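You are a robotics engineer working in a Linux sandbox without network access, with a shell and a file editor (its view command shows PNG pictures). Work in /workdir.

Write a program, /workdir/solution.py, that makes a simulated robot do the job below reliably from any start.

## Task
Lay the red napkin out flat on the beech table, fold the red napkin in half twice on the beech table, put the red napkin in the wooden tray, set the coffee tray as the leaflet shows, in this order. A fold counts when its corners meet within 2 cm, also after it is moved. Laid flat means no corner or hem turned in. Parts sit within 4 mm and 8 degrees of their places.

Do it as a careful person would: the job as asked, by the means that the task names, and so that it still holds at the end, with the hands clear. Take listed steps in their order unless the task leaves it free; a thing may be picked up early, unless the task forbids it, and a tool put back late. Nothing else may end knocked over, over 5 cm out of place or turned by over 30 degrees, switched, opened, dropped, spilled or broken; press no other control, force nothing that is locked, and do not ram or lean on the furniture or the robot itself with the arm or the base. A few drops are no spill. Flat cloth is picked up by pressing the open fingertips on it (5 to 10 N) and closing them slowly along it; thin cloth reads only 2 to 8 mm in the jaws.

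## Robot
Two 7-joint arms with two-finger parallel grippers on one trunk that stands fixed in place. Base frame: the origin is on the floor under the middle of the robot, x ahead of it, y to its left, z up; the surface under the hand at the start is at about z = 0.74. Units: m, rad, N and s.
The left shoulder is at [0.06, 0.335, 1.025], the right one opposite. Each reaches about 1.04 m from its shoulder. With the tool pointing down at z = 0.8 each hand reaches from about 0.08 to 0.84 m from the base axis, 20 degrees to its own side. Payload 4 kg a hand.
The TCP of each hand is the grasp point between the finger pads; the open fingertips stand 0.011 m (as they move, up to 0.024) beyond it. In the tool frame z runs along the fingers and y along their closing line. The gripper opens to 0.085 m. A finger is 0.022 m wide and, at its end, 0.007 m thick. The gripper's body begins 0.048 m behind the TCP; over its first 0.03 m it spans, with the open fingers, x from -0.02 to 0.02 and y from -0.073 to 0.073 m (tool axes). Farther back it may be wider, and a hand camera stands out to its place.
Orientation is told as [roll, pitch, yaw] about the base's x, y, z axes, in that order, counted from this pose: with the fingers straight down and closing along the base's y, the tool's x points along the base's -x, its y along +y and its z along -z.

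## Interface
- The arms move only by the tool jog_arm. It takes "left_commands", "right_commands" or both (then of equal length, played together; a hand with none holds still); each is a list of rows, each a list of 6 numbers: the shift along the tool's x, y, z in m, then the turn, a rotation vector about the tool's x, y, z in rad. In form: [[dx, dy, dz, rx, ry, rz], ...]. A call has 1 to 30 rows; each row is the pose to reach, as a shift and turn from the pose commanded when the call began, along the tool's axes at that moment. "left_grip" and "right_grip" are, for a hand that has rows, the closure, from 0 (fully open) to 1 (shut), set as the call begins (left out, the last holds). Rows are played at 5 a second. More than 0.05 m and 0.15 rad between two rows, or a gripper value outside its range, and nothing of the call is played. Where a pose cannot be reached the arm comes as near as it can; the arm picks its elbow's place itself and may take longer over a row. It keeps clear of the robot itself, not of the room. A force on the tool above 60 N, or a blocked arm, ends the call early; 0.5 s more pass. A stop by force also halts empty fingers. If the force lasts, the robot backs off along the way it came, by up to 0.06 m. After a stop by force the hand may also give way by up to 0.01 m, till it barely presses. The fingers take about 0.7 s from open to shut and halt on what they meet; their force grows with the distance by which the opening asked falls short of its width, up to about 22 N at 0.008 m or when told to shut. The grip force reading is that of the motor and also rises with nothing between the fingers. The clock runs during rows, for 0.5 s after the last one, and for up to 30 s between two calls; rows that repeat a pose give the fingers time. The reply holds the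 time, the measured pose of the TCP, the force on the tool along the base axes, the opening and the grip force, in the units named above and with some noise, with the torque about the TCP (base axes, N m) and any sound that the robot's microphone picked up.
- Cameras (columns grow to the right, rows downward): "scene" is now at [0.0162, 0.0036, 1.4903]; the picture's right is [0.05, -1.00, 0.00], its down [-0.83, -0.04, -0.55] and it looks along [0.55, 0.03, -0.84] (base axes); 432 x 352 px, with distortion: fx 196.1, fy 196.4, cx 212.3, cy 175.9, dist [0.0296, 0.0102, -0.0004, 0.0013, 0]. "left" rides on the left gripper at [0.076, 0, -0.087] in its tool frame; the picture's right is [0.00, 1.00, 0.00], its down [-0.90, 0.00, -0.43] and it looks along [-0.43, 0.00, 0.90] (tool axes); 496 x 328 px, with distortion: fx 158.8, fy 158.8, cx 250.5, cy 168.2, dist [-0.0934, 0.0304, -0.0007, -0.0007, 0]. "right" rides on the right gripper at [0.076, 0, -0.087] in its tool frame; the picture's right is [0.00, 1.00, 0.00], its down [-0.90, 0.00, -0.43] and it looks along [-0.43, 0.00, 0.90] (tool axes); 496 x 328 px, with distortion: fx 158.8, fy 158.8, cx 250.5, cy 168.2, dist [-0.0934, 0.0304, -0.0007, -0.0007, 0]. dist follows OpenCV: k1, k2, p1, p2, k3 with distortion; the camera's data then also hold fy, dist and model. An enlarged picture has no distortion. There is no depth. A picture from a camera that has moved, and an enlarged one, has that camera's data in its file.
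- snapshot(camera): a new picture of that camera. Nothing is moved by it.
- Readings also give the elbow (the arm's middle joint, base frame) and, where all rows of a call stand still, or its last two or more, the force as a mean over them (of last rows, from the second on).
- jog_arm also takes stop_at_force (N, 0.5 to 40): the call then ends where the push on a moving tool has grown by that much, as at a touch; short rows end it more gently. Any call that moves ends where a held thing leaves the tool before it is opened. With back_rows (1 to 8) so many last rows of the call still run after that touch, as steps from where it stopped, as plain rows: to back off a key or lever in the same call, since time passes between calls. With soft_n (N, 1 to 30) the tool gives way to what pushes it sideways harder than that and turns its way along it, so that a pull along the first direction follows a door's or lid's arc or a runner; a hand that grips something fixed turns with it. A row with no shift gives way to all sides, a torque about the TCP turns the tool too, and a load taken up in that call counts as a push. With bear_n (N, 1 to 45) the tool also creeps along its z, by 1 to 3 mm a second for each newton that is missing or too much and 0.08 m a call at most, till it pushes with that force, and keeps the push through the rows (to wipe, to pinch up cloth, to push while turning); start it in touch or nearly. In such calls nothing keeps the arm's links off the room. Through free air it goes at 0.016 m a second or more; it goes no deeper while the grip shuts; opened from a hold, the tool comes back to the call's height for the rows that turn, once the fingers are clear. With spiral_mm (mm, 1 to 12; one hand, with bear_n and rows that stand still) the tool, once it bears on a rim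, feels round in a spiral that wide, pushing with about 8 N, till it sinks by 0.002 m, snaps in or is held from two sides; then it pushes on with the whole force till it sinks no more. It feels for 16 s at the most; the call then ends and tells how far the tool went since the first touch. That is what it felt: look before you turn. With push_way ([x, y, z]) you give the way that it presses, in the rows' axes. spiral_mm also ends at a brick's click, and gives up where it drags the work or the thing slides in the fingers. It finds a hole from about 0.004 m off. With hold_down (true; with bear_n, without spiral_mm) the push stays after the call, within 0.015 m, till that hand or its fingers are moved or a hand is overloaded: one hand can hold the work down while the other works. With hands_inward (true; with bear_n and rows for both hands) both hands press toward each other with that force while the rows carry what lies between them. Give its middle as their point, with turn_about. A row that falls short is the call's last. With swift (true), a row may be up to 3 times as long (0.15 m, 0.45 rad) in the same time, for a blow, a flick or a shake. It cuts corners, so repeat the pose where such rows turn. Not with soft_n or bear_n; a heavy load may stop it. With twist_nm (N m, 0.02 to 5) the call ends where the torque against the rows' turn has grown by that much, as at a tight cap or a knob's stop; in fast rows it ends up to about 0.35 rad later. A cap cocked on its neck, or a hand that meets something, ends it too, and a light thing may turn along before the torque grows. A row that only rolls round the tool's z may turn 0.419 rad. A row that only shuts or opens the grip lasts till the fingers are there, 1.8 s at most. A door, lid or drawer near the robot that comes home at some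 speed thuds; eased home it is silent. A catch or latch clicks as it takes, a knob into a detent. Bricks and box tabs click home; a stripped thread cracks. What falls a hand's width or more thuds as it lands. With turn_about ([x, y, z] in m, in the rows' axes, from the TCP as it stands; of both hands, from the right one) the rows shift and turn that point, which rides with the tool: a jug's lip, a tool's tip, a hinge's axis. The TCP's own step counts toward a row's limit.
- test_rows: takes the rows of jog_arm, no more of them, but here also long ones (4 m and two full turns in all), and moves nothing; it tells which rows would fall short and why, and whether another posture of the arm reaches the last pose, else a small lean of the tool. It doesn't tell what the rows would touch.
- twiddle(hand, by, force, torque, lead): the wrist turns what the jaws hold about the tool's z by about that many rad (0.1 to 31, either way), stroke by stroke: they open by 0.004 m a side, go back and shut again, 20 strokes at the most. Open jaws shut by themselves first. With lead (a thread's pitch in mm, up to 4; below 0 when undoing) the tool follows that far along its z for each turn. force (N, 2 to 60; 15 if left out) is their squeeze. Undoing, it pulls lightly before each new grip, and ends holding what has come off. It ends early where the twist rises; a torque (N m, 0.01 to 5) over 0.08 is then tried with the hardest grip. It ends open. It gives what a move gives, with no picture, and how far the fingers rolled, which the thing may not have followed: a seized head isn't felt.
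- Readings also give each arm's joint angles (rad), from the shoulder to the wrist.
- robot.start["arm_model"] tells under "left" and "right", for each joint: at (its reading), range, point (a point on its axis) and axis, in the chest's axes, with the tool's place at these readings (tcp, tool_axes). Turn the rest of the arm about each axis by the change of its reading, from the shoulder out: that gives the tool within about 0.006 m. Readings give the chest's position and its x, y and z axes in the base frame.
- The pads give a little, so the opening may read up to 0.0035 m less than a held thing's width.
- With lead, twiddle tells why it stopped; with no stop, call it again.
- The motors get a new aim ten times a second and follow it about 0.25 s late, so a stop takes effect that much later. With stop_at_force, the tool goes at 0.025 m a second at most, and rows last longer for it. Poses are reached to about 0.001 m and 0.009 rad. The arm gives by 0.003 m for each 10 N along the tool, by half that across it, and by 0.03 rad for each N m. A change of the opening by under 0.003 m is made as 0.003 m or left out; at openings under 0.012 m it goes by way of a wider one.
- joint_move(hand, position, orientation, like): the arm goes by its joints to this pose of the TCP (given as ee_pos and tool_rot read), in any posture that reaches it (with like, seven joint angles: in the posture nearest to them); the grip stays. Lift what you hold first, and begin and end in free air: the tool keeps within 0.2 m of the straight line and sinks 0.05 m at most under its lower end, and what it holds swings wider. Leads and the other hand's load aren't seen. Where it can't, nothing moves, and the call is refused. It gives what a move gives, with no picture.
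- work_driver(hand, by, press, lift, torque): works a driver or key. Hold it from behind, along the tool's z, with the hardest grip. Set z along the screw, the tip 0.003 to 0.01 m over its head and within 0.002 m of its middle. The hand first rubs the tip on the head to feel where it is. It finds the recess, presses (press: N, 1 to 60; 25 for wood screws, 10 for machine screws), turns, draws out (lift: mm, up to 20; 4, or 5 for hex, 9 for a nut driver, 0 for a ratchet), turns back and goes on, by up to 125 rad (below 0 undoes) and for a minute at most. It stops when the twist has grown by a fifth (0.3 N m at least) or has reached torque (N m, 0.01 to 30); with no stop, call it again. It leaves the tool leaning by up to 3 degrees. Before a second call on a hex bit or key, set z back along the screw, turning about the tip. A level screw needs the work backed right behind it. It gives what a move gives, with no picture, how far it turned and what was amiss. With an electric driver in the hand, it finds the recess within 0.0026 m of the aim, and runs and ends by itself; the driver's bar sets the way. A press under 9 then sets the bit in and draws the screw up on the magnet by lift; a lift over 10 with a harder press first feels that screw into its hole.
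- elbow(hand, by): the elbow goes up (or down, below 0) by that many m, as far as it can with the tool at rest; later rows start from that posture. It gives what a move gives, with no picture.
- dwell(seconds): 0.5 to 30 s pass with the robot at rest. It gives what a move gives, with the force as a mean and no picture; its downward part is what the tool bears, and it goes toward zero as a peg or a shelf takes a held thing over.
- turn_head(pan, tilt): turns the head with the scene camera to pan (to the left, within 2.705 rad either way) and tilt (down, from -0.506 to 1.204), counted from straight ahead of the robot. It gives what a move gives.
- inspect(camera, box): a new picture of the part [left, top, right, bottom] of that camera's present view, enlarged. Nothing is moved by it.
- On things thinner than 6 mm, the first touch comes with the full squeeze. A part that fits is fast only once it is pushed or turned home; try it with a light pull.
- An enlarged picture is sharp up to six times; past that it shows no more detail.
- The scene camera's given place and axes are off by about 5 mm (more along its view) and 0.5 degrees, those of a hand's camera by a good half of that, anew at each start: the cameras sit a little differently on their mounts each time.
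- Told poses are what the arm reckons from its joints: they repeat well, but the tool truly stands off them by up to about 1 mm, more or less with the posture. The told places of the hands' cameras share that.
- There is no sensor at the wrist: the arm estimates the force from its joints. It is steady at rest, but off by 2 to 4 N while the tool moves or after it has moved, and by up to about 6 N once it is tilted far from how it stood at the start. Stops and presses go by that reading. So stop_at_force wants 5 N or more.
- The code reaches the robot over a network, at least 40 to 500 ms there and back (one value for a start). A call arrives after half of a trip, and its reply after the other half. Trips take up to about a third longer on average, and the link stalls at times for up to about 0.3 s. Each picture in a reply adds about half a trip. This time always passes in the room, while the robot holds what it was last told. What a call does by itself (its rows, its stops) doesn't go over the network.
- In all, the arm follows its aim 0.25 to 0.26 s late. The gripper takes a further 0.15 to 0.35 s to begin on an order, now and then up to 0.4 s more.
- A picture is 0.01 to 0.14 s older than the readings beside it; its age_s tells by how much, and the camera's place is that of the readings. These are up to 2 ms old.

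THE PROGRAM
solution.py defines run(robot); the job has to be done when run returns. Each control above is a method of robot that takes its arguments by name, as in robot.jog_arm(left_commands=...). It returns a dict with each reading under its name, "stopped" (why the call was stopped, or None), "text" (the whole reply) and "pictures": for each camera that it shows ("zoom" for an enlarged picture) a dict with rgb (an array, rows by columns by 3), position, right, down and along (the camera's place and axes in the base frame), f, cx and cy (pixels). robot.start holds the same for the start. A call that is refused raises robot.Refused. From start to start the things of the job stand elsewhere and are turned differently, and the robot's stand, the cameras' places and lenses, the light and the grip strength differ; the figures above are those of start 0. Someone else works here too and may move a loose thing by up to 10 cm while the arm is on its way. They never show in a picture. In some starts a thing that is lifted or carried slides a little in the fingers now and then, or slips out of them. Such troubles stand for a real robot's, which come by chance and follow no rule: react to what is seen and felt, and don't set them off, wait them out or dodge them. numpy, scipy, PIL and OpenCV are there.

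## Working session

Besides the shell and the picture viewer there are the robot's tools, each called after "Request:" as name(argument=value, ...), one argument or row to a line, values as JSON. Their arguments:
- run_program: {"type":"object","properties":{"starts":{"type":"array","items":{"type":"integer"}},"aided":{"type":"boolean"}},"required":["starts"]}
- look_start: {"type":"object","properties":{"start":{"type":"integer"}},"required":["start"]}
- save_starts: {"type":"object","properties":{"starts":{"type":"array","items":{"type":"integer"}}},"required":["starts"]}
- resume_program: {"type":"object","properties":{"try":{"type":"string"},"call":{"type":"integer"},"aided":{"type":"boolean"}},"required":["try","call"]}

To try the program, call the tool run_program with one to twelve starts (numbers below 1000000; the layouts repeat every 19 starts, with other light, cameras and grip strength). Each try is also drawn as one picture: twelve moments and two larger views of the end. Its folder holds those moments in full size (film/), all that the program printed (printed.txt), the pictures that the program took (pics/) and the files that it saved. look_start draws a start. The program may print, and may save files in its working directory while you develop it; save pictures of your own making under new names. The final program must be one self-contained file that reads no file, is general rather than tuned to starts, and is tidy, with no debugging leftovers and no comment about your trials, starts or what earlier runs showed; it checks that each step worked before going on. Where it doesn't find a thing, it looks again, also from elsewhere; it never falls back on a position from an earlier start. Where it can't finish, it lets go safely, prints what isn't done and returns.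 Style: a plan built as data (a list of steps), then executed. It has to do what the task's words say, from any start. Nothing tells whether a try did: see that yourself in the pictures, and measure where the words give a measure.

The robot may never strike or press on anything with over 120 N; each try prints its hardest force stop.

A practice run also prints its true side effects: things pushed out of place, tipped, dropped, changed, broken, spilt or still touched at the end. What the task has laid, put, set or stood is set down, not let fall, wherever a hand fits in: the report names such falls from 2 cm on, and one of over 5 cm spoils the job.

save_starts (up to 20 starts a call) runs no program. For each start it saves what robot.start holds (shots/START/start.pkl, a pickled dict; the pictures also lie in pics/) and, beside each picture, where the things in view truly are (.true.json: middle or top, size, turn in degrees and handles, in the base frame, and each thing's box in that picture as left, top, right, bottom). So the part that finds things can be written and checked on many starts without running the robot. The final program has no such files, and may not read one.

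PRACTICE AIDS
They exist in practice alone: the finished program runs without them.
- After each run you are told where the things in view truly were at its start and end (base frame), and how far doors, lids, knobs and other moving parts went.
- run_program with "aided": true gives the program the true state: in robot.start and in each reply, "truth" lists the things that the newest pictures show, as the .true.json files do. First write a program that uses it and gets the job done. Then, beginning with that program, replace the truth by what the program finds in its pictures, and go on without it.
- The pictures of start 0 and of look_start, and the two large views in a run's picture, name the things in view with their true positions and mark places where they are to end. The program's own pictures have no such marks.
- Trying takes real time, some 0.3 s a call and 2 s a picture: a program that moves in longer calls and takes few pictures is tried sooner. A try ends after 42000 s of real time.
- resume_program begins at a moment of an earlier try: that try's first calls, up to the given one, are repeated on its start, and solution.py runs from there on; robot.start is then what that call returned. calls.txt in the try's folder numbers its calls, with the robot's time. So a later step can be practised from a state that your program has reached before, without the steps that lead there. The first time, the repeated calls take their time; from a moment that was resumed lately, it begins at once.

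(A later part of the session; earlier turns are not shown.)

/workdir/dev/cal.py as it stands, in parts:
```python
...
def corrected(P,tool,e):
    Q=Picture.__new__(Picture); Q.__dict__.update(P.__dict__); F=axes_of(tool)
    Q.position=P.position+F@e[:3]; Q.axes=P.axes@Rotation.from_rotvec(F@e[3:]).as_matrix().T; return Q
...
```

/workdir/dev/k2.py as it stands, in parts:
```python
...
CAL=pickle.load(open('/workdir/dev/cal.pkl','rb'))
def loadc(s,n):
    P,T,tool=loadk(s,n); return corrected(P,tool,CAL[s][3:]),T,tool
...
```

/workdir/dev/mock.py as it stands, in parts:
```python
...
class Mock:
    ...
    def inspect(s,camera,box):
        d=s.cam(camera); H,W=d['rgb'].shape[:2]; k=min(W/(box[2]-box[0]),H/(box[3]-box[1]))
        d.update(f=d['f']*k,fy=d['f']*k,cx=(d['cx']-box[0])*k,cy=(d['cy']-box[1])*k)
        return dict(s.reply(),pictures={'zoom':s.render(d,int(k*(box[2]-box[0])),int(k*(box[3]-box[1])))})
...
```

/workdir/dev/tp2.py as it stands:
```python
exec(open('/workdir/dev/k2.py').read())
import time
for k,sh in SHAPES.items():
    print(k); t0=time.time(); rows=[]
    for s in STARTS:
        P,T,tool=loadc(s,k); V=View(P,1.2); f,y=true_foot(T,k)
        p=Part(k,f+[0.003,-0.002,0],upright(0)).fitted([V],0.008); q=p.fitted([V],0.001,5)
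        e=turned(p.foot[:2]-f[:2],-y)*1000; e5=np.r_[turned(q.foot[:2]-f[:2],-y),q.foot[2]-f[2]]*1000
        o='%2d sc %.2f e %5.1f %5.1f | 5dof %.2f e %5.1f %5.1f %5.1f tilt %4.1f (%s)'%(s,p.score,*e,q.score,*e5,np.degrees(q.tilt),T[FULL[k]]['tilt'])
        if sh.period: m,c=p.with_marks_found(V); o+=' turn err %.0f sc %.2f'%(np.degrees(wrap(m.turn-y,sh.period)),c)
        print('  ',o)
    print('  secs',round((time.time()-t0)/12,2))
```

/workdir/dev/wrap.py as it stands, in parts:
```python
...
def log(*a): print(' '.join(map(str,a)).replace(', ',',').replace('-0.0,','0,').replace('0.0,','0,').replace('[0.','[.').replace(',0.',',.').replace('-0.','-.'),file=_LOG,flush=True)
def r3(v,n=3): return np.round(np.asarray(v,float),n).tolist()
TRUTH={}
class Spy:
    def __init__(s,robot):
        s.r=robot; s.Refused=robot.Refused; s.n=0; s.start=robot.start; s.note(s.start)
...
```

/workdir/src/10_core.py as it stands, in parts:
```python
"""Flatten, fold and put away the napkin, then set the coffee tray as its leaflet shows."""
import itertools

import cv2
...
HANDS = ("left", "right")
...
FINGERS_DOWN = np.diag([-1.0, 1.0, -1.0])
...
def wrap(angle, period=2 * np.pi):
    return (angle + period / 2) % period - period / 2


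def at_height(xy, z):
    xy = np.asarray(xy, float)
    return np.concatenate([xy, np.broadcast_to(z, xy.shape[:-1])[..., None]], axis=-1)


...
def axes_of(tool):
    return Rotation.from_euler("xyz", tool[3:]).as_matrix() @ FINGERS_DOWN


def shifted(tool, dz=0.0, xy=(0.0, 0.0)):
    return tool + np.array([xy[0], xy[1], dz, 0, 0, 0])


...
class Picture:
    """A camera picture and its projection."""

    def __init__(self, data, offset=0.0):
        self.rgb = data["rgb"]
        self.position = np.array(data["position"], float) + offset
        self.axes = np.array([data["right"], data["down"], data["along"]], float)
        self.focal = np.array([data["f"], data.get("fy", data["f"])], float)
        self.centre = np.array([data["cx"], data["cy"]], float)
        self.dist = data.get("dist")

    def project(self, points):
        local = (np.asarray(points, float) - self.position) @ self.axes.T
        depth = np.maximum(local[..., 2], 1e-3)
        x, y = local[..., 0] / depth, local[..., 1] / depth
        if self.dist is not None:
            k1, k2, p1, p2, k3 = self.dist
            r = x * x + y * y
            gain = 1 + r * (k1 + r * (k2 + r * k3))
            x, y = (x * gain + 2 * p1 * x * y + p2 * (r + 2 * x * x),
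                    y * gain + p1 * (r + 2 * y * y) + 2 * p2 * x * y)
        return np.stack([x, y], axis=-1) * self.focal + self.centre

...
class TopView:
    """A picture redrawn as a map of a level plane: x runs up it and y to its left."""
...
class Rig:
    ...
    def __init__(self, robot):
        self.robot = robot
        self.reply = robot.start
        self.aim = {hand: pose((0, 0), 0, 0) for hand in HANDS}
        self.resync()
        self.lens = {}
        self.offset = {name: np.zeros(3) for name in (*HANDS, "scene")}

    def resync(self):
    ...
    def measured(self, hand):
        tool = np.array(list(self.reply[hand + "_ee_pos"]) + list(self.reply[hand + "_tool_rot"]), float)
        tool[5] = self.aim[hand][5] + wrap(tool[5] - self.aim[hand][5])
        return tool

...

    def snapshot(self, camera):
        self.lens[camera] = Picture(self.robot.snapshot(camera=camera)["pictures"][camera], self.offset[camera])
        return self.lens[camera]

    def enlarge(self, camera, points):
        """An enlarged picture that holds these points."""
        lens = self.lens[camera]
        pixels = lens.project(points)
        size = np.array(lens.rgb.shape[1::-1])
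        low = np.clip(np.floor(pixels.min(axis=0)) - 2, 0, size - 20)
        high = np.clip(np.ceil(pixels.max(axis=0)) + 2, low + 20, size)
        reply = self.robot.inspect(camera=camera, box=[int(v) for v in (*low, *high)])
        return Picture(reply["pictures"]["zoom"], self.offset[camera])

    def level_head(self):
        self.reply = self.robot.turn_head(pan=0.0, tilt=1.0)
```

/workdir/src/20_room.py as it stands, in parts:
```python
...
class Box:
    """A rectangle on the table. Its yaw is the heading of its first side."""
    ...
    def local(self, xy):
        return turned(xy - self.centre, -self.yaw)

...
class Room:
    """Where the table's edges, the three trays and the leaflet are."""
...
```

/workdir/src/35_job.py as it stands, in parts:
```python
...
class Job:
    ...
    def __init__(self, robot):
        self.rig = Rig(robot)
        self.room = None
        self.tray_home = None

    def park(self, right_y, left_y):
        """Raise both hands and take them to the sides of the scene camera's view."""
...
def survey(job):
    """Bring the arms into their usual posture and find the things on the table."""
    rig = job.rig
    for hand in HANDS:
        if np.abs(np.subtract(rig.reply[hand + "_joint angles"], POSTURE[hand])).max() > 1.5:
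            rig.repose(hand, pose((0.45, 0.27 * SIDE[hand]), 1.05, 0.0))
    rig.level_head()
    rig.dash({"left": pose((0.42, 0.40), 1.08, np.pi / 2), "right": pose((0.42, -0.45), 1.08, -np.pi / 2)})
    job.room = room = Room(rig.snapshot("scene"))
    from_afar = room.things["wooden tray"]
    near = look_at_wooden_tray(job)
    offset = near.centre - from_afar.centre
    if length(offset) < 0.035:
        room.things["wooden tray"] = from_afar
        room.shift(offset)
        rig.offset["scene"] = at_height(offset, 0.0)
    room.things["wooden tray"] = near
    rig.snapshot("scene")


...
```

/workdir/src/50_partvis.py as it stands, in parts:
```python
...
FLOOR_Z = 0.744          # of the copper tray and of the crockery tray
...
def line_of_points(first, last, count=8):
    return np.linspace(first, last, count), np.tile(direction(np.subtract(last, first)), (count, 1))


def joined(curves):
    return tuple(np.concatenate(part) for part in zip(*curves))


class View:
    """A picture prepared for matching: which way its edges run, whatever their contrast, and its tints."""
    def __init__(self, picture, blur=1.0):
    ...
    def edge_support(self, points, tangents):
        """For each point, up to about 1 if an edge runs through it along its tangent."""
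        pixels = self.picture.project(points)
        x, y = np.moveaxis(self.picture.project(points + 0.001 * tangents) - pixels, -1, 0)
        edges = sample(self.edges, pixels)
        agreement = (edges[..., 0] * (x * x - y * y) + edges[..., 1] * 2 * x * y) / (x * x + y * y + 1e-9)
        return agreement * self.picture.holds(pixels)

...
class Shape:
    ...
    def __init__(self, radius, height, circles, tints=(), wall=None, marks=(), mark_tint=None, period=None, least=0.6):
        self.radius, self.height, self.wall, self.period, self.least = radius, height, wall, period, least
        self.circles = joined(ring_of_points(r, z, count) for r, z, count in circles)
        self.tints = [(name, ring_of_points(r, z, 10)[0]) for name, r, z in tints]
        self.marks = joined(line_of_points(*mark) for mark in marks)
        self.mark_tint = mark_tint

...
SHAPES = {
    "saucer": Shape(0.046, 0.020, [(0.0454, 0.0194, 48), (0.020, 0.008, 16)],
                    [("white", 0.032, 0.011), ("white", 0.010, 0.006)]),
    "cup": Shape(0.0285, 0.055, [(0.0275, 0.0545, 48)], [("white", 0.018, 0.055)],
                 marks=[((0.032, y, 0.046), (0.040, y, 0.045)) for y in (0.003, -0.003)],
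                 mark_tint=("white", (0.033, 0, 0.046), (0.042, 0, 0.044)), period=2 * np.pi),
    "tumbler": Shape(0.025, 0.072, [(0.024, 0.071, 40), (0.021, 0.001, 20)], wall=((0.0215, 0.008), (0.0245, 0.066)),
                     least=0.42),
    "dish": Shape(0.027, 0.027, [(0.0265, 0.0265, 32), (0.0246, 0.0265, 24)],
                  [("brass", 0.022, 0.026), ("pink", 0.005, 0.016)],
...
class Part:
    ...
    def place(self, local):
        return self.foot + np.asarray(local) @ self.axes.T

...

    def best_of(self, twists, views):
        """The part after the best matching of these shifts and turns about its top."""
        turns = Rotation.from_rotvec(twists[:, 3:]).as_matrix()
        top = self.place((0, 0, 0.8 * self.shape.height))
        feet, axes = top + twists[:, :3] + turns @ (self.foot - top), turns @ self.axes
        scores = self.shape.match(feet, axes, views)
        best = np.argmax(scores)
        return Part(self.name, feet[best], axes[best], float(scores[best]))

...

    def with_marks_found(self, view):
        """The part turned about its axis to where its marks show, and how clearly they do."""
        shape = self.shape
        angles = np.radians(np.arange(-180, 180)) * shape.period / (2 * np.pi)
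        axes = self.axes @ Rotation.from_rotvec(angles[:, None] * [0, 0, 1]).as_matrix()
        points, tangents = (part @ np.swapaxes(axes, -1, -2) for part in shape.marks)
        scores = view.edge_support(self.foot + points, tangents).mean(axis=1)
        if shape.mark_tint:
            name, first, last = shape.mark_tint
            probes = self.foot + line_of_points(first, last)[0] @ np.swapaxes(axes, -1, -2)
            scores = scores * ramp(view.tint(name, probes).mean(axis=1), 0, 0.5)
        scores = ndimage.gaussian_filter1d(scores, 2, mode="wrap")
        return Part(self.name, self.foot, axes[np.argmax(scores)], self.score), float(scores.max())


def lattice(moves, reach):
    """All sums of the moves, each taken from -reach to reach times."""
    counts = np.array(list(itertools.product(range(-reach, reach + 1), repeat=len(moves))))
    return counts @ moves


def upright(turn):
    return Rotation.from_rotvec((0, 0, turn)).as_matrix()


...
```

View /tmp/m0.png

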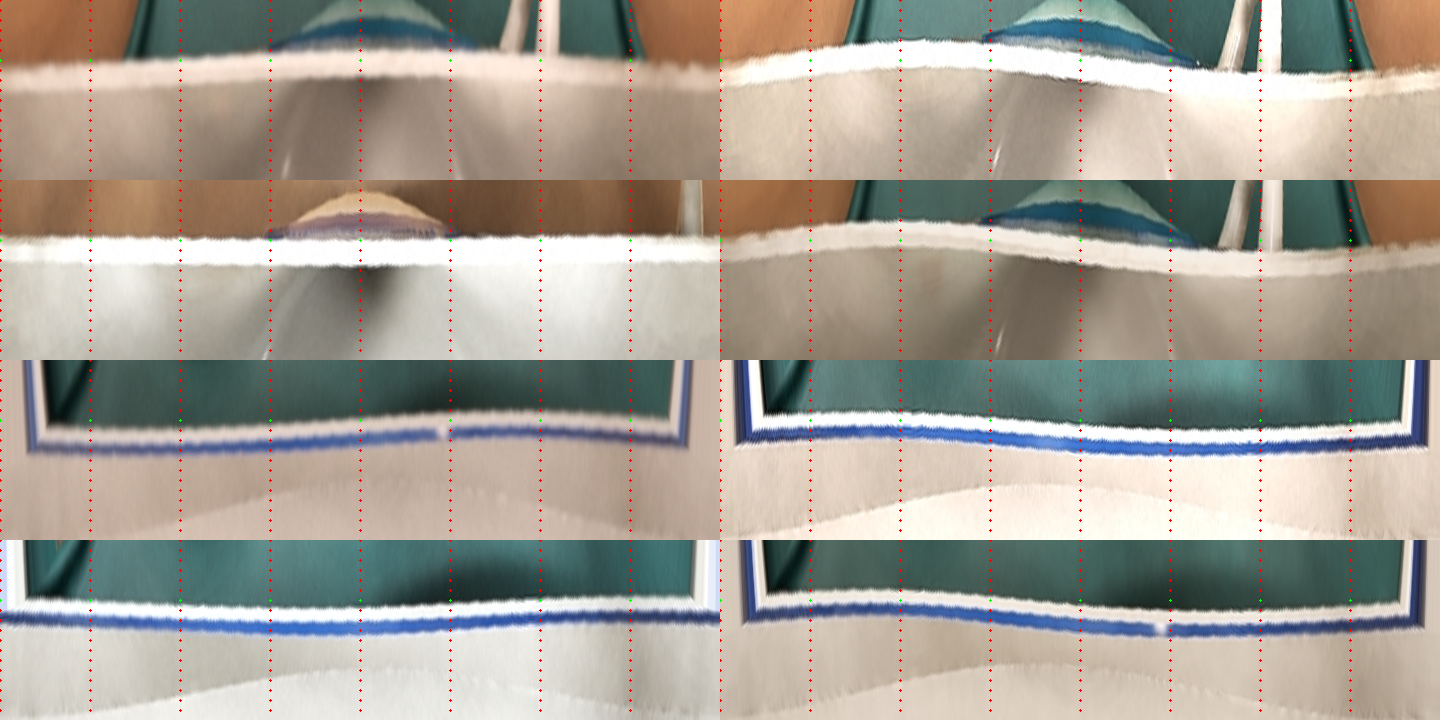

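```bash
cd /workdir && python3 - <<'EOF'
s=open('src/50_partvis.py').read()
s=s.replace("[(0.0454, 0.0194, 48), (0.020, 0.008, 16)]","[(0.0458, 0.0195, 40), (0.0444, 0.0198, 30), (0.0432, 0.019, 30), (0.020, 0.008, 16)]")
s=s.replace("[(0.0275, 0.0545, 48)]","[(0.0285, 0.055, 40), (0.026, 0.055, 30)]")
s=s.replace("[(0.0265, 0.0265, 32), (0.0246, 0.0265, 24)]","[(0.0269, 0.027, 32), (0.0247, 0.027, 24)]")
open('src/50_partvis.py','w').write(s)
EOF
sed -i 's/0.008\*unit(y)\*(k==.cup.)/0.010*unit(y)*(k=="cup")/' dev/k2.py
sed -i "s/q=p.fitted(\[V\],0.001,5)/q=p.fitted([V,View(loadc(s,'K1z')[0],0.8)],0.001,5)/; s/for k,sh in SHAPES.items():/for k,sh in [(k,SHAPES[k]) for k in sys.argv[1:]]:/" dev/tp2.py; python3 dev/tp2.py saucer cup dish
```

```text
saucer
    0 sc 0.79 e   0.9  -0.5 | 5dof 0.74 e   0.3  -0.9   2.0 tilt  1.8 (0)
    1 sc 0.80 e   0.7   0.9 | 5dof 0.73 e   0.5   0.4   1.3 tilt  1.1 (0)
    2 sc 0.82 e  -0.6   0.6 | 5dof 0.78 e  -0.8   0.5   0.8 tilt  0.5 (0)
    3 sc 0.88 e  -0.2   0.1 | 5dof 0.85 e  -0.4  -0.2   1.0 tilt  0.4 (0)
    5 sc 0.76 e  -0.2   1.3 | 5dof 0.77 e  -0.6   1.7   2.0 tilt  1.8 (0)
    8 sc 0.88 e  -0.2  -0.7 | 5dof 0.82 e  -0.3  -0.6   0.0 tilt  0.8 (0)
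    9 sc 0.87 e   0.3   0.4 | 5dof 0.79 e   0.4   0.4   0.5 tilt  0.7 (0)
   10 sc 0.82 e  -0.8   0.9 | 5dof 0.80 e  -1.0   1.1   0.5 tilt  0.8 (0)
   11 sc 0.80 e  -0.3   0.8 | 5dof 0.78 e  -0.6   0.7   1.5 tilt  0.8 (0)
   15 sc 0.81 e  -0.9   0.7 | 5dof 0.79 e  -1.1   0.1   1.5 tilt  0.5 (0)
   16 sc 0.74 e  -0.3  -1.2 | 5dof 0.81 e   1.4  -0.3   4.8 tilt  6.2 (7)
   18 sc 0.83 e  -0.6   0.9 | 5dof 0.77 e  -0.7   0.6   0.8 tilt  0.5 (0)
  secs 0.12
cup
    0 sc 0.90 e  -0.2  -1.0 | 5dof 0.81 e  -0.3  -0.1   0.5 tilt  1.1 (0) turn err 1 sc 0.59
    1 sc 0.84 e  -0.3  -0.2 | 5dof 0.75 e   0.5   2.1  -0.5 tilt  2.5 (0) turn err 0 sc 0.57
    2 sc 0.85 e  -1.8  -0.1 | 5dof 0.76 e  -1.6   0.7   0.3 tilt  1.1 (0) turn err 1 sc 0.54
    3 sc 0.90 e  -1.0   0.1 | 5dof 0.83 e   0.3   0.0   0.0 tilt  1.5 (0) turn err 99 sc 0.05
    5 sc 0.84 e   1.0   0.4 | 5dof 0.84 e  -0.2  -0.6   2.3 tilt  1.4 (0) turn err 0 sc 0.24
    8 sc 0.59 e  -4.6   1.0 | 5dof 0.81 e   1.9  -8.1   7.1 tilt 15.4 (11) turn err 54 sc 0.05
    9 sc 0.88 e   0.0   0.0 | 5dof 0.44 e   0.5   0.1   0.3 tilt  0.7 (0) turn err 0 sc 0.08
   10 sc 0.83 e   0.7  -0.9 | 5dof 0.80 e  -0.0  -1.2   0.8 tilt  1.3 (0) turn err -1 sc 0.61
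   11 sc 0.86 e  -0.1   0.3 | 5dof 0.80 e  -1.2  -0.8   1.0 tilt  1.8 (0) turn err 0 sc 0.28
   15 sc 0.91 e  -1.5   0.1 | 5dof 0.83 e  -0.8   1.0   0.8 tilt  1.6 (0) turn err 1 sc 0.58
   16 sc 0.73 e  -1.1  -1.6 | 5dof 0.75 e  -0.3   2.1  -0.7 tilt  3.6 (0) turn err 1 sc 0.54
   18 sc 0.88 e  -2.0   0.4 | 5dof 0.80 e  -1.7   1.5   0.8 tilt  1.4 (0) turn err 1 sc 0.59
  secs 0.09
dish
    0 sc 0.91 e   0.4  -0.6 | 5dof 0.88 e   0.3  -1.8  -0.2 tilt  2.5 (0) turn err -0 sc 0.69
    1 sc 0.92 e   0.3   0.2 | 5dof 0.89 e   0.3  -0.5  -0.2 tilt  1.8 (0) turn err 0 sc 0.68
    2 sc 0.93 e  -1.0   0.2 | 5dof 0.89 e  -1.5  -0.4  -0.2 tilt  2.1 (0) turn err 0 sc 0.70
    3 sc 0.94 e  -0.5  -0.1 | 5dof 0.91 e  -0.8  -0.6  -0.5 tilt  1.5 (0) turn err -0 sc 0.71
    5 sc 0.92 e  -0.5   1.4 | 5dof 0.87 e  -0.8   0.5   0.8 tilt  1.8 (0) turn err 0 sc 0.67
    8 sc 0.92 e  -0.8  -1.4 | 5dof 0.89 e  -0.3  -1.6  -1.5 tilt  1.3 (0) turn err 0 sc 0.72
    9 sc 0.92 e   0.3   0.2 | 5dof 0.90 e   0.1  -0.6  -0.5 tilt  2.1 (0) turn err 0 sc 0.69
   10 sc 0.92 e  -1.1   0.7 | 5dof 0.90 e  -1.4   0.1  -0.7 tilt  1.8 (0) turn err 0 sc 0.71
   11 sc 0.94 e  -0.9   0.5 | 5dof 0.89 e  -0.9   0.4  -1.0 tilt  0.7 (0) turn err 0 sc 0.70
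   15 sc 0.94 e  -1.0   0.2 | 5dof 0.92 e  -1.3  -1.2   0.8 tilt  2.5 (0) turn err 0 sc 0.70
   16 sc 0.88 e  -0.0  -1.3 | 5dof 0.90 e  -0.4  -0.7  -3.0 tilt  1.0 (0) turn err -1 sc 0.73
   18 sc 0.93 e  -0.9   0.7 | 5dof 0.87 e  -1.1  -0.2  -0.2 tilt  1.8 (0) turn err 0 sc 0.70
  secs 0.08
```

```bash
cd /workdir && python3 - <<'EOF'
s=open('src/10_core.py').read()
s=s.replace('import itertools\n','import copy\nimport itertools\n')
s=s.replace('''    def __init__(self, data, offset=0.0):
        self.rgb = data["rgb"]
        self.position = np.array(data["position"], float) + offset
''','''    def __init__(self, data):
        self.rgb = data["rgb"]
        self.position = np.array(data["position"], float)
''')
s=s.replace('''    def project(self, points):
        local''','''    def corrected(self, error):
        """The picture with its camera shifted and turned by this much, along the camera's own axes."""
        picture = copy.copy(self)
        picture.position = self.position + error[:3] @ self.axes
        picture.axes = Rotation.from_rotvec(error[3:]).as_matrix().T @ self.axes
        return picture

    def project(self, points):
        local''')
s=s.replace('''        self.lens = {}
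        self.offset = {name: np.zeros(3) for name in (*HANDS, "scene")}
''','''        self.lens = {}
        self.camera_error = {name: np.zeros(6) for name in (*HANDS, "scene")}
''')
a=s.index('    def snapshot(self, camera):'); b=s.index('    def level_head')
s=s[:a]+'''    def snapshot(self, camera):
        picture = Picture(self.robot.snapshot(camera=camera)["pictures"][camera]).corrected(self.camera_error[camera])
        self.lens[camera] = picture, self._mount(camera)
        return picture

    def _mount(self, camera):
        tool = self.measured(camera) if camera in HANDS else np.zeros(6)
        return tool[:3], axes_of(tool)

    def enlarge(self, camera, points):
        """An enlarged picture that holds these points."""
        if camera not in self.lens:
            self.snapshot(camera)
        lens, (origin_then, axes_then) = self.lens[camera]
        origin, axes = self._mount(camera)
        pixels = lens.project(origin_then + (points - origin) @ axes @ axes_then.T)
        size = np.array(lens.rgb.shape[1::-1])
        low = np.clip(np.floor(pixels.min(axis=0)) - 2, 0, size - 20)
        high = np.clip(np.ceil(pixels.max(axis=0)) + 2, low + 20, size)
        reply = self.robot.inspect(camera=camera, box=[int(v) for v in (*low, *high)])
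        return Picture(reply["pictures"]["zoom"]).corrected(self.camera_error[camera])

'''+s[b:]
s=s.replace('''def shifted(tool''','''def pose_from(position, axes, near_yaw):
    angles = Rotation.from_matrix(axes @ FINGERS_DOWN).as_euler("xyz")
    return np.array([*position, *angles[:2], near_yaw + wrap(angles[2] - near_yaw)])


def shifted(tool''')
open('src/10_core.py','w').write(s)

s=open('src/35_job.py').read()
s=s.replace('''    job.room = room = Room(rig.snapshot("scene"))
''','''    scene = rig.snapshot("scene")
    job.room = room = Room(scene)
''').replace('''        rig.offset["scene"] = at_height(offset, 0.0)
''','''        rig.camera_error["scene"][:3] = scene.axes @ at_height(offset, 0.0)
''').replace('''    room.things["wooden tray"] = near
    rig.snapshot("scene")
''','''    room.things["wooden tray"] = near
''').replace('''        self.tray_home = None
''','''        self.tray_home = None
        self.parts = {}
''')
open('src/35_job.py','w').write(s)

s=open('src/50_partvis.py').read()
s=s.replace('''    def best_of(self, twists, views):
        """The part after the best matching of these shifts and turns about its top."""
        turns = Rotation.from_rotvec(twists[:, 3:]).as_matrix()
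        top = self.place((0, 0, 0.8 * self.shape.height))
        feet, axes = top + twists[:, :3] + turns @ (self.foot - top), turns @ self.axes
''','''    def best_of(self, twists, views, pivot=None):
        """The part after the best matching of these shifts and turns about the pivot, or about its top."""
        turns = Rotation.from_rotvec(twists[:, 3:]).as_matrix()
        pivot = self.place((0, 0, 0.9 * self.shape.height)) if pivot is None else pivot
        feet, axes = pivot + twists[:, :3] + turns @ (self.foot - pivot), turns @ self.axes
''')
s=s.replace('''    def with_marks_found(self, view):''','''    def with_marks_found(self, view):''')
s=s.replace("marks=[((0.032, y, 0.046), (0.040, y, 0.045)) for y in (0.003, -0.003)],\n                 mark_tint=(\"white\", (0.033, 0, 0.046), (0.042, 0, 0.044))","marks=[((0.033, y, 0.046), (0.042, y, 0.044)) for y in (0.003, -0.003)],\n                 mark_tint=(\"white\", (0.034, 0, 0.046), (0.043, 0, 0.044))")
s+='''

# For each part that stands on the copper tray: the middle of its ring, in the tray's axes, and the inner radius.
RINGS = {"saucer": ((-0.064, 0.0), 0.027), "tumbler": ((0.042, 0.036), 0.022),
         "dish": ((0.086, -0.024), 0.021), "bottle": ((0.016, -0.044), 0.016)}
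TRAY_RIM = joined([line_of_points((-0.09, y, 0.751), (0.09, y, 0.751), 20) for y in (0.0738, -0.0738)]
                  + [line_of_points((x, -0.04, 0.751), (x, 0.04, 0.751), 14) for x in (0.1238, -0.1238)])


def ring_in(picture, xy, radius, reach):
    """The middle of the ring near this place, found by its dark inner wall, or None."""
    step, margin = 0.0005, radius + 0.004
    view = TopView(picture, xy - margin - reach, xy + margin + reach, step, FLOOR_Z)
    dark = cv2.morphologyEx(np.log(view.rgb[..., :2].sum(axis=2)), cv2.MORPH_BLACKHAT, np.ones((9, 9), np.uint8))
    half = int(margin / step)
    off = np.hypot(*np.mgrid[-half:half + 1, -half:half + 1]) * step - radius
    line, beside = (np.exp(-(off / width) ** 2) for width in (0.0008, 0.002))
    kernel = (line / line.sum() - beside / beside.sum()).astype(np.float32)
    response = cv2.matchTemplate(dark / (dark + 0.05) * view.seen, kernel, cv2.TM_CCORR)
    _, score, _, pixel = cv2.minMaxLoc(cv2.resize(response, None, fx=4, fy=4, interpolation=cv2.INTER_CUBIC))
    return view.place((np.array(pixel) + 0.5) / 4 - 0.5 + half) if score > 0.085 else None


def tray_in(view, tray, reach):
    """The pose within this reach of the copper tray's known one at which its rim shows best, and how well."""
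    best = np.array([*tray.centre, tray.yaw])
    for step, count in ((0.004, round(reach / 0.004)), (0.002, 2), (0.0007, 2)):
        shifts = lattice(np.eye(2) * step, count)
        options = []
        for yaw in best[2] + 10 * step * np.arange(-min(count, 8), min(count, 8) + 1):
            points, tangents = (part @ upright(yaw).T for part in TRAY_RIM)
            scores = view.edge_support(at_height(best[:2] + shifts, 0.0)[:, None] + points, tangents).mean(axis=1)
            options.append((scores.max(), *(best[:2] + shifts[np.argmax(scores)]), yaw))
        score, *best = max(options)
    return Box(best[:2], best[2], tray.size), score
'''
open('src/50_partvis.py','w').write(s)
EOF
cat > dev/tp3.py <<'EOF'
exec(open('/workdir/dev/k2.py').read())
for s in STARTS:
    o=[]; t0=time.time()
    for n in ('T0z','T1z','T2z','T0','T2','K0','K1'):
        P,T,tool=loadc(s,n); C=T['copper coffee tray']; y=CAL[s]; B=Box(C['centre'][:2]+y[:2],np.radians(C['yaw'])+y[2],(0.25,0.15))
        b,sc=tray_in(View(P,1.2 if 'z' in n else 0.8),Box(B.centre+(0.03,-0.06),B.yaw+0.1,B.size),0.11)
        o.append('%s %.2f %4.1f %4.1f %4.1f'%(n,sc,*(1000*B.local(b.centre)),np.degrees(b.yaw-B.yaw)))
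    print(s,' | '.join(o),round(time.time()-t0))
EOF
python3 dev/tp3.py
```

```text
0 T0z 0.70 -6.9 -5.8  0.8 | T1z 0.72 -8.4  6.2  1.1 | T2z 0.77 -7.2  6.8  0.4 | T0 0.67 -7.6 -5.8  0.0 | T2 0.72 -8.3  4.8  2.7 | K0 0.69 -0.9  2.6 -0.4 | K1 0.30 99.2 144.9 -4.2 6
1 T0z 0.67 -6.9 -5.9  0.4 | T1z 0.69  0.4  4.0  2.7 | T2z 0.71 -6.9  2.2 -0.4 | T0 0.66 -7.5 -6.6  0.4 | T2 0.69 -1.0  4.6  2.3 | K0 0.73 -1.6  3.9 -0.4 | K1 0.32 95.1 145.2 -3.4 5
2 T0z 0.63 -0.6  3.3  3.1 | T1z 0.71 -2.0  1.3 -0.8 | T2z 0.76 -2.0  2.0  0.0 | T0 0.73 -0.0  1.3  0.4 | T2 0.72 -0.7  9.3  0.0 | K0 0.78 -1.3  2.6  0.8 | K1 0.50 111.9 147.4  0.3 6
3 T0z 0.73 -7.5 -5.8  0.0 | T1z 0.73  0.9  7.3  0.0 | T2z 0.79 -8.0  1.6  0.0 | T0 0.69 -0.2 -7.3 -0.4 | T2 0.71 -0.6  0.7  0.0 | K0 0.88 -1.9  2.8  0.0 | K1 0.44 151.4 137.0 -0.7 5
5 T0z 0.70 -2.0  1.3  0.0 | T1z 0.76  1.3  6.7  0.0 | T2z 0.72 -2.0  7.3  0.0 | T0 0.76  0.0 -6.0  0.0 | T2 0.77 -0.7  8.0  0.0 | K0 0.92 -1.3  1.3  0.0 | K1 0.42 155.9 142.8 -3.8 6
8 T0z 0.78 -7.3  6.0  0.0 | T1z 0.74 -10.0  6.7  0.3 | T2z 0.79 -7.3  7.3  0.4 | T0 0.67 -0.0  4.0 -2.3 | T2 0.73 -0.0  5.3 -1.9 | K0 0.70  5.3  1.3  1.5 | K1 0.40 119.8 144.8 -2.6 6
9 T0z 0.73 -7.0  6.4  0.0 | T1z 0.73  1.0  7.3  0.4 | T2z 0.77 -6.9  7.1  0.0 | T0 0.66  1.0 -6.8 -0.3 | T2 0.70 -0.2  8.7  0.4 | K0 0.83 -3.8  3.5  0.0 | K1 0.51 132.9 140.6 -5.7 5
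10 T0z 0.72 -8.0  6.0  0.0 | T1z 0.73 -2.0  7.3  0.4 | T2z 0.76 -7.3  2.0  0.0 | T0 0.71 -0.0  1.3  0.4 | T2 0.77 -0.7  2.7 -0.8 | K0 0.86  0.7  4.0 -0.4 | K1 0.42 145.7 147.7  0.3 5
11 T0z 0.67 -6.6  6.1  0.4 | T1z 0.67  1.3  1.3 -0.7 | T2z 0.71 -6.7  2.1  0.0 | T0 0.70  0.0  1.3  0.0 | T2 0.73 -0.7  2.7  0.0 | K0 0.69 -0.4  8.7 -1.5 | K1 0.30 38.2 49.3 11.5 5
15 T0z 0.71 -0.7 -5.3  0.0 | T1z 0.73  0.7  6.7  0.0 | T2z 0.73 -0.0  1.3 -0.4 | T0 0.74  0.0 -7.3  0.0 | T2 0.73 -0.7  1.3  0.8 | K0 0.89 -1.3  3.3 -0.3 | K1 0.48 156.3 143.1 -1.9 5
16 T0z 0.71 -7.3  1.9 -0.4 | T1z 0.72 -1.3  2.7  0.0 | T2z 0.71 -7.3  1.9 -0.4 | T0 0.73 -0.0  1.3 -0.4 | T2 0.78 -0.7  2.7  0.0 | K0 0.90 -2.7  3.3  0.7 | K1 0.34 145.8 147.5 -0.7 5
18 T0z 0.70 -6.8  1.8  0.0 | T1z 0.71 -6.9  6.5  0.0 | T2z 0.71 -6.8  1.8  0.0 | T0 0.68 -0.1  2.0 -0.4 | T2 0.73 -0.8  3.3  0.0 | K0 0.78  1.9  2.1 -0.4 | K1 0.43 164.5 152.8  3.4 6
```

```bash
cd /workdir && python3 - <<'EOF'
exec(open('/workdir/dev/k2.py').read())
ds=np.arange(-0.012,0.0041,0.001)
for z in (0.744,0.751):
    acc=np.zeros((4,len(ds)))
    for s in STARTS:
        for n in ('T0z','T1z','T2z','T0','T2'):
            P,T,tool=loadc(s,n); C=T['copper coffee tray']; y=CAL[s]; B=Box(C['centre'][:2]+y[:2],np.radians(C['yaw'])+y[2],(0.25,0.15)); V=View(P,1.2 if 'z' in n else 0.8)
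            for i,d in enumerate(ds):
                for j,(a,b) in enumerate((((-0.09,0.075+d),(0.09,0.075+d)),((-0.09,-0.075-d),(0.09,-0.075-d)),((0.125+d,-0.04),(0.125+d,0.04)),((-0.125-d,-0.04),(-0.125-d,0.04)))):
                    acc[j,i]+=V.edge_support(*line_of_points(at_height(B.place(a),z),at_height(B.place(b),z),20)).mean()/60
    print(z); print(np.round(ds*1000)); print(np.round(acc,2))
EOF
```

```text
0.744
[-12. -11. -10.  -9.  -8.  -7.  -6.  -5.  -4.  -3.  -2.  -1.   0.   1.
   2.   3.   4.]
[[0.15 0.16 0.2  0.3  0.44 0.61 0.77 0.92 0.97 0.89 0.78 0.67 0.59 0.55
  0.53 0.48 0.44]
 [0.13 0.15 0.24 0.43 0.68 0.9  0.97 0.92 0.78 0.74 0.88 0.94 0.86 0.65
  0.46 0.28 0.18]
 [0.15 0.18 0.24 0.35 0.51 0.72 0.9  0.97 0.94 0.84 0.82 0.89 0.9  0.81
  0.6  0.39 0.24]
 [0.27 0.29 0.31 0.32 0.36 0.51 0.74 0.91 0.94 0.85 0.8  0.88 0.91 0.81
  0.61 0.42 0.27]]
0.751
[-12. -11. -10.  -9.  -8.  -7.  -6.  -5.  -4.  -3.  -2.  -1.   0.   1.
   2.   3.   4.]
[[0.19 0.27 0.38 0.53 0.69 0.81 0.9  0.9  0.8  0.69 0.61 0.55 0.54 0.52
  0.46 0.42 0.45]
 [0.3  0.46 0.64 0.83 0.93 0.89 0.79 0.75 0.88 0.94 0.84 0.6  0.36 0.21
  0.13 0.14 0.18]
 [0.4  0.57 0.77 0.93 0.96 0.9  0.81 0.84 0.9  0.87 0.71 0.47 0.27 0.15
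  0.09 0.08 0.08]
 [0.33 0.38 0.51 0.71 0.88 0.93 0.85 0.79 0.87 0.92 0.81 0.57 0.37 0.25
  0.16 0.11 0.11]]
```

```bash
cd /workdir && python3 - <<'EOF'
s=open('src/50_partvis.py').read()
a=s.index('TRAY_RIM = '); b=s.index('\n\ndef ring_in')
s=s[:a]+'''TRAY_RIM = joined(line_of_points((sense * x0, sense * y0, FLOOR_Z), (sense * x1, sense * y1, FLOOR_Z), 9)
                  for sense in (1, -1) for inset in (0.001, 0.005)
                  for x0, y0, x1, y1 in ((-0.09, 0.075 - inset, 0.09, 0.075 - inset),
                                         (0.125 - inset, -0.04, 0.125 - inset, 0.04)))
'''+s[b:]
open('src/50_partvis.py','w').write(s)
EOF
sed -i "s/,'K0','K1')/,'K0')/" dev/tp3.py; python3 dev/tp3.py
```

```text
0 T0z 0.88 -0.0  0.7  0.0 | T1z 0.87 -0.7 -0.0 -0.7 | T2z 0.91  0.0 -0.0  0.0 | T0 0.85  0.7  0.0 -0.4 | T2 0.81 -0.6 -1.3  0.8 | K0 0.72  6.1 -0.9 -0.4 4
1 T0z 0.87 -0.1  0.7  0.0 | T1z 0.89  0.0  0.0 -0.7 | T2z 0.92 -0.1  0.7  0.0 | T0 0.85  0.7  0.1 -0.4 | T2 0.83 -1.4  1.2  0.4 | K0 0.73  6.0 -0.3  0.0 4
2 T0z 0.92 -0.0  0.7  0.0 | T1z 0.92  0.0 -0.0 -0.4 | T2z 0.90  0.0 -0.0  0.0 | T0 0.86  0.7  0.0  0.0 | T2 0.90 -0.7 -0.0  0.0 | K0 0.73 -0.7  1.3  0.3 4
3 T0z 0.92 -0.7  0.7  0.0 | T1z 0.92 -0.7  0.0  0.0 | T2z 0.92 -0.0 -0.0  0.0 | T0 0.89 -0.0 -0.0  0.0 | T2 0.89 -0.6  0.0  0.0 | K0 0.86 -3.9  2.1  0.0 4
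5 T0z 0.88 -0.0  0.7  0.0 | T1z 0.91 -0.7 -0.0 -0.4 | T2z 0.88  0.0 -0.0  0.0 | T0 0.85  0.0 -0.0  0.0 | T2 0.83 -0.6 -0.0 -0.7 | K0 0.85 -0.0  0.7  0.0 4
8 T0z 0.94 -0.0  0.7  0.0 | T1z 0.89  0.0 -0.0 -0.4 | T2z 0.93 -0.0  0.7  0.0 | T0 0.86  0.7  0.0 -0.4 | T2 0.87 -0.7  0.7  0.8 | K0 0.65 -6.7  1.3 -1.9 4
9 T0z 0.93  0.0  0.7  0.0 | T1z 0.90  0.0  0.0 -0.4 | T2z 0.92  0.0  0.0  0.0 | T0 0.86  0.0  0.0 -0.4 | T2 0.87 -0.7  0.0  0.0 | K0 0.87 -4.0  0.2  0.4 4
10 T0z 0.92 -0.0  0.7  0.0 | T1z 0.90 -0.7 -0.0 -0.4 | T2z 0.93 -0.0  0.7  0.0 | T0 0.87  0.0  0.0 -0.4 | T2 0.88 -0.7  0.7  0.3 | K0 0.84 -4.7  1.3 -0.4 5
11 T0z 0.91  0.0  0.7  0.0 | T1z 0.91  0.0  0.0 -0.4 | T2z 0.89  0.0  0.0  0.0 | T0 0.86  0.0  0.0  0.0 | T2 0.87 -0.7  0.0 -0.4 | K0 0.63 -3.3  2.8 -3.0 4
15 T0z 0.90 -0.0  0.7  0.0 | T1z 0.91 -1.3 -0.0 -0.4 | T2z 0.88 -0.0  0.7  0.0 | T0 0.86 -0.7 -0.0  0.0 | T2 0.87 -0.7  0.7  0.4 | K0 0.82  1.3  1.4  0.4 5
16 T0z 0.93 -0.0  0.7  0.0 | T1z 0.89  0.0  0.0 -0.7 | T2z 0.93 -0.7  0.7  0.0 | T0 0.88  0.7  0.0 -0.4 | T2 0.87 -0.7  0.7  0.0 | K0 0.82 -6.7  0.6  1.9 5
18 T0z 0.89 -0.0  0.7  0.0 | T1z 0.87 -0.7 -0.0 -0.7 | T2z 0.90 -0.0  0.7  0.0 | T0 0.86  0.0  0.0  0.0 | T2 0.83 -1.3  1.3  0.4 | K0 0.84  3.3 -0.6  0.0 4
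```

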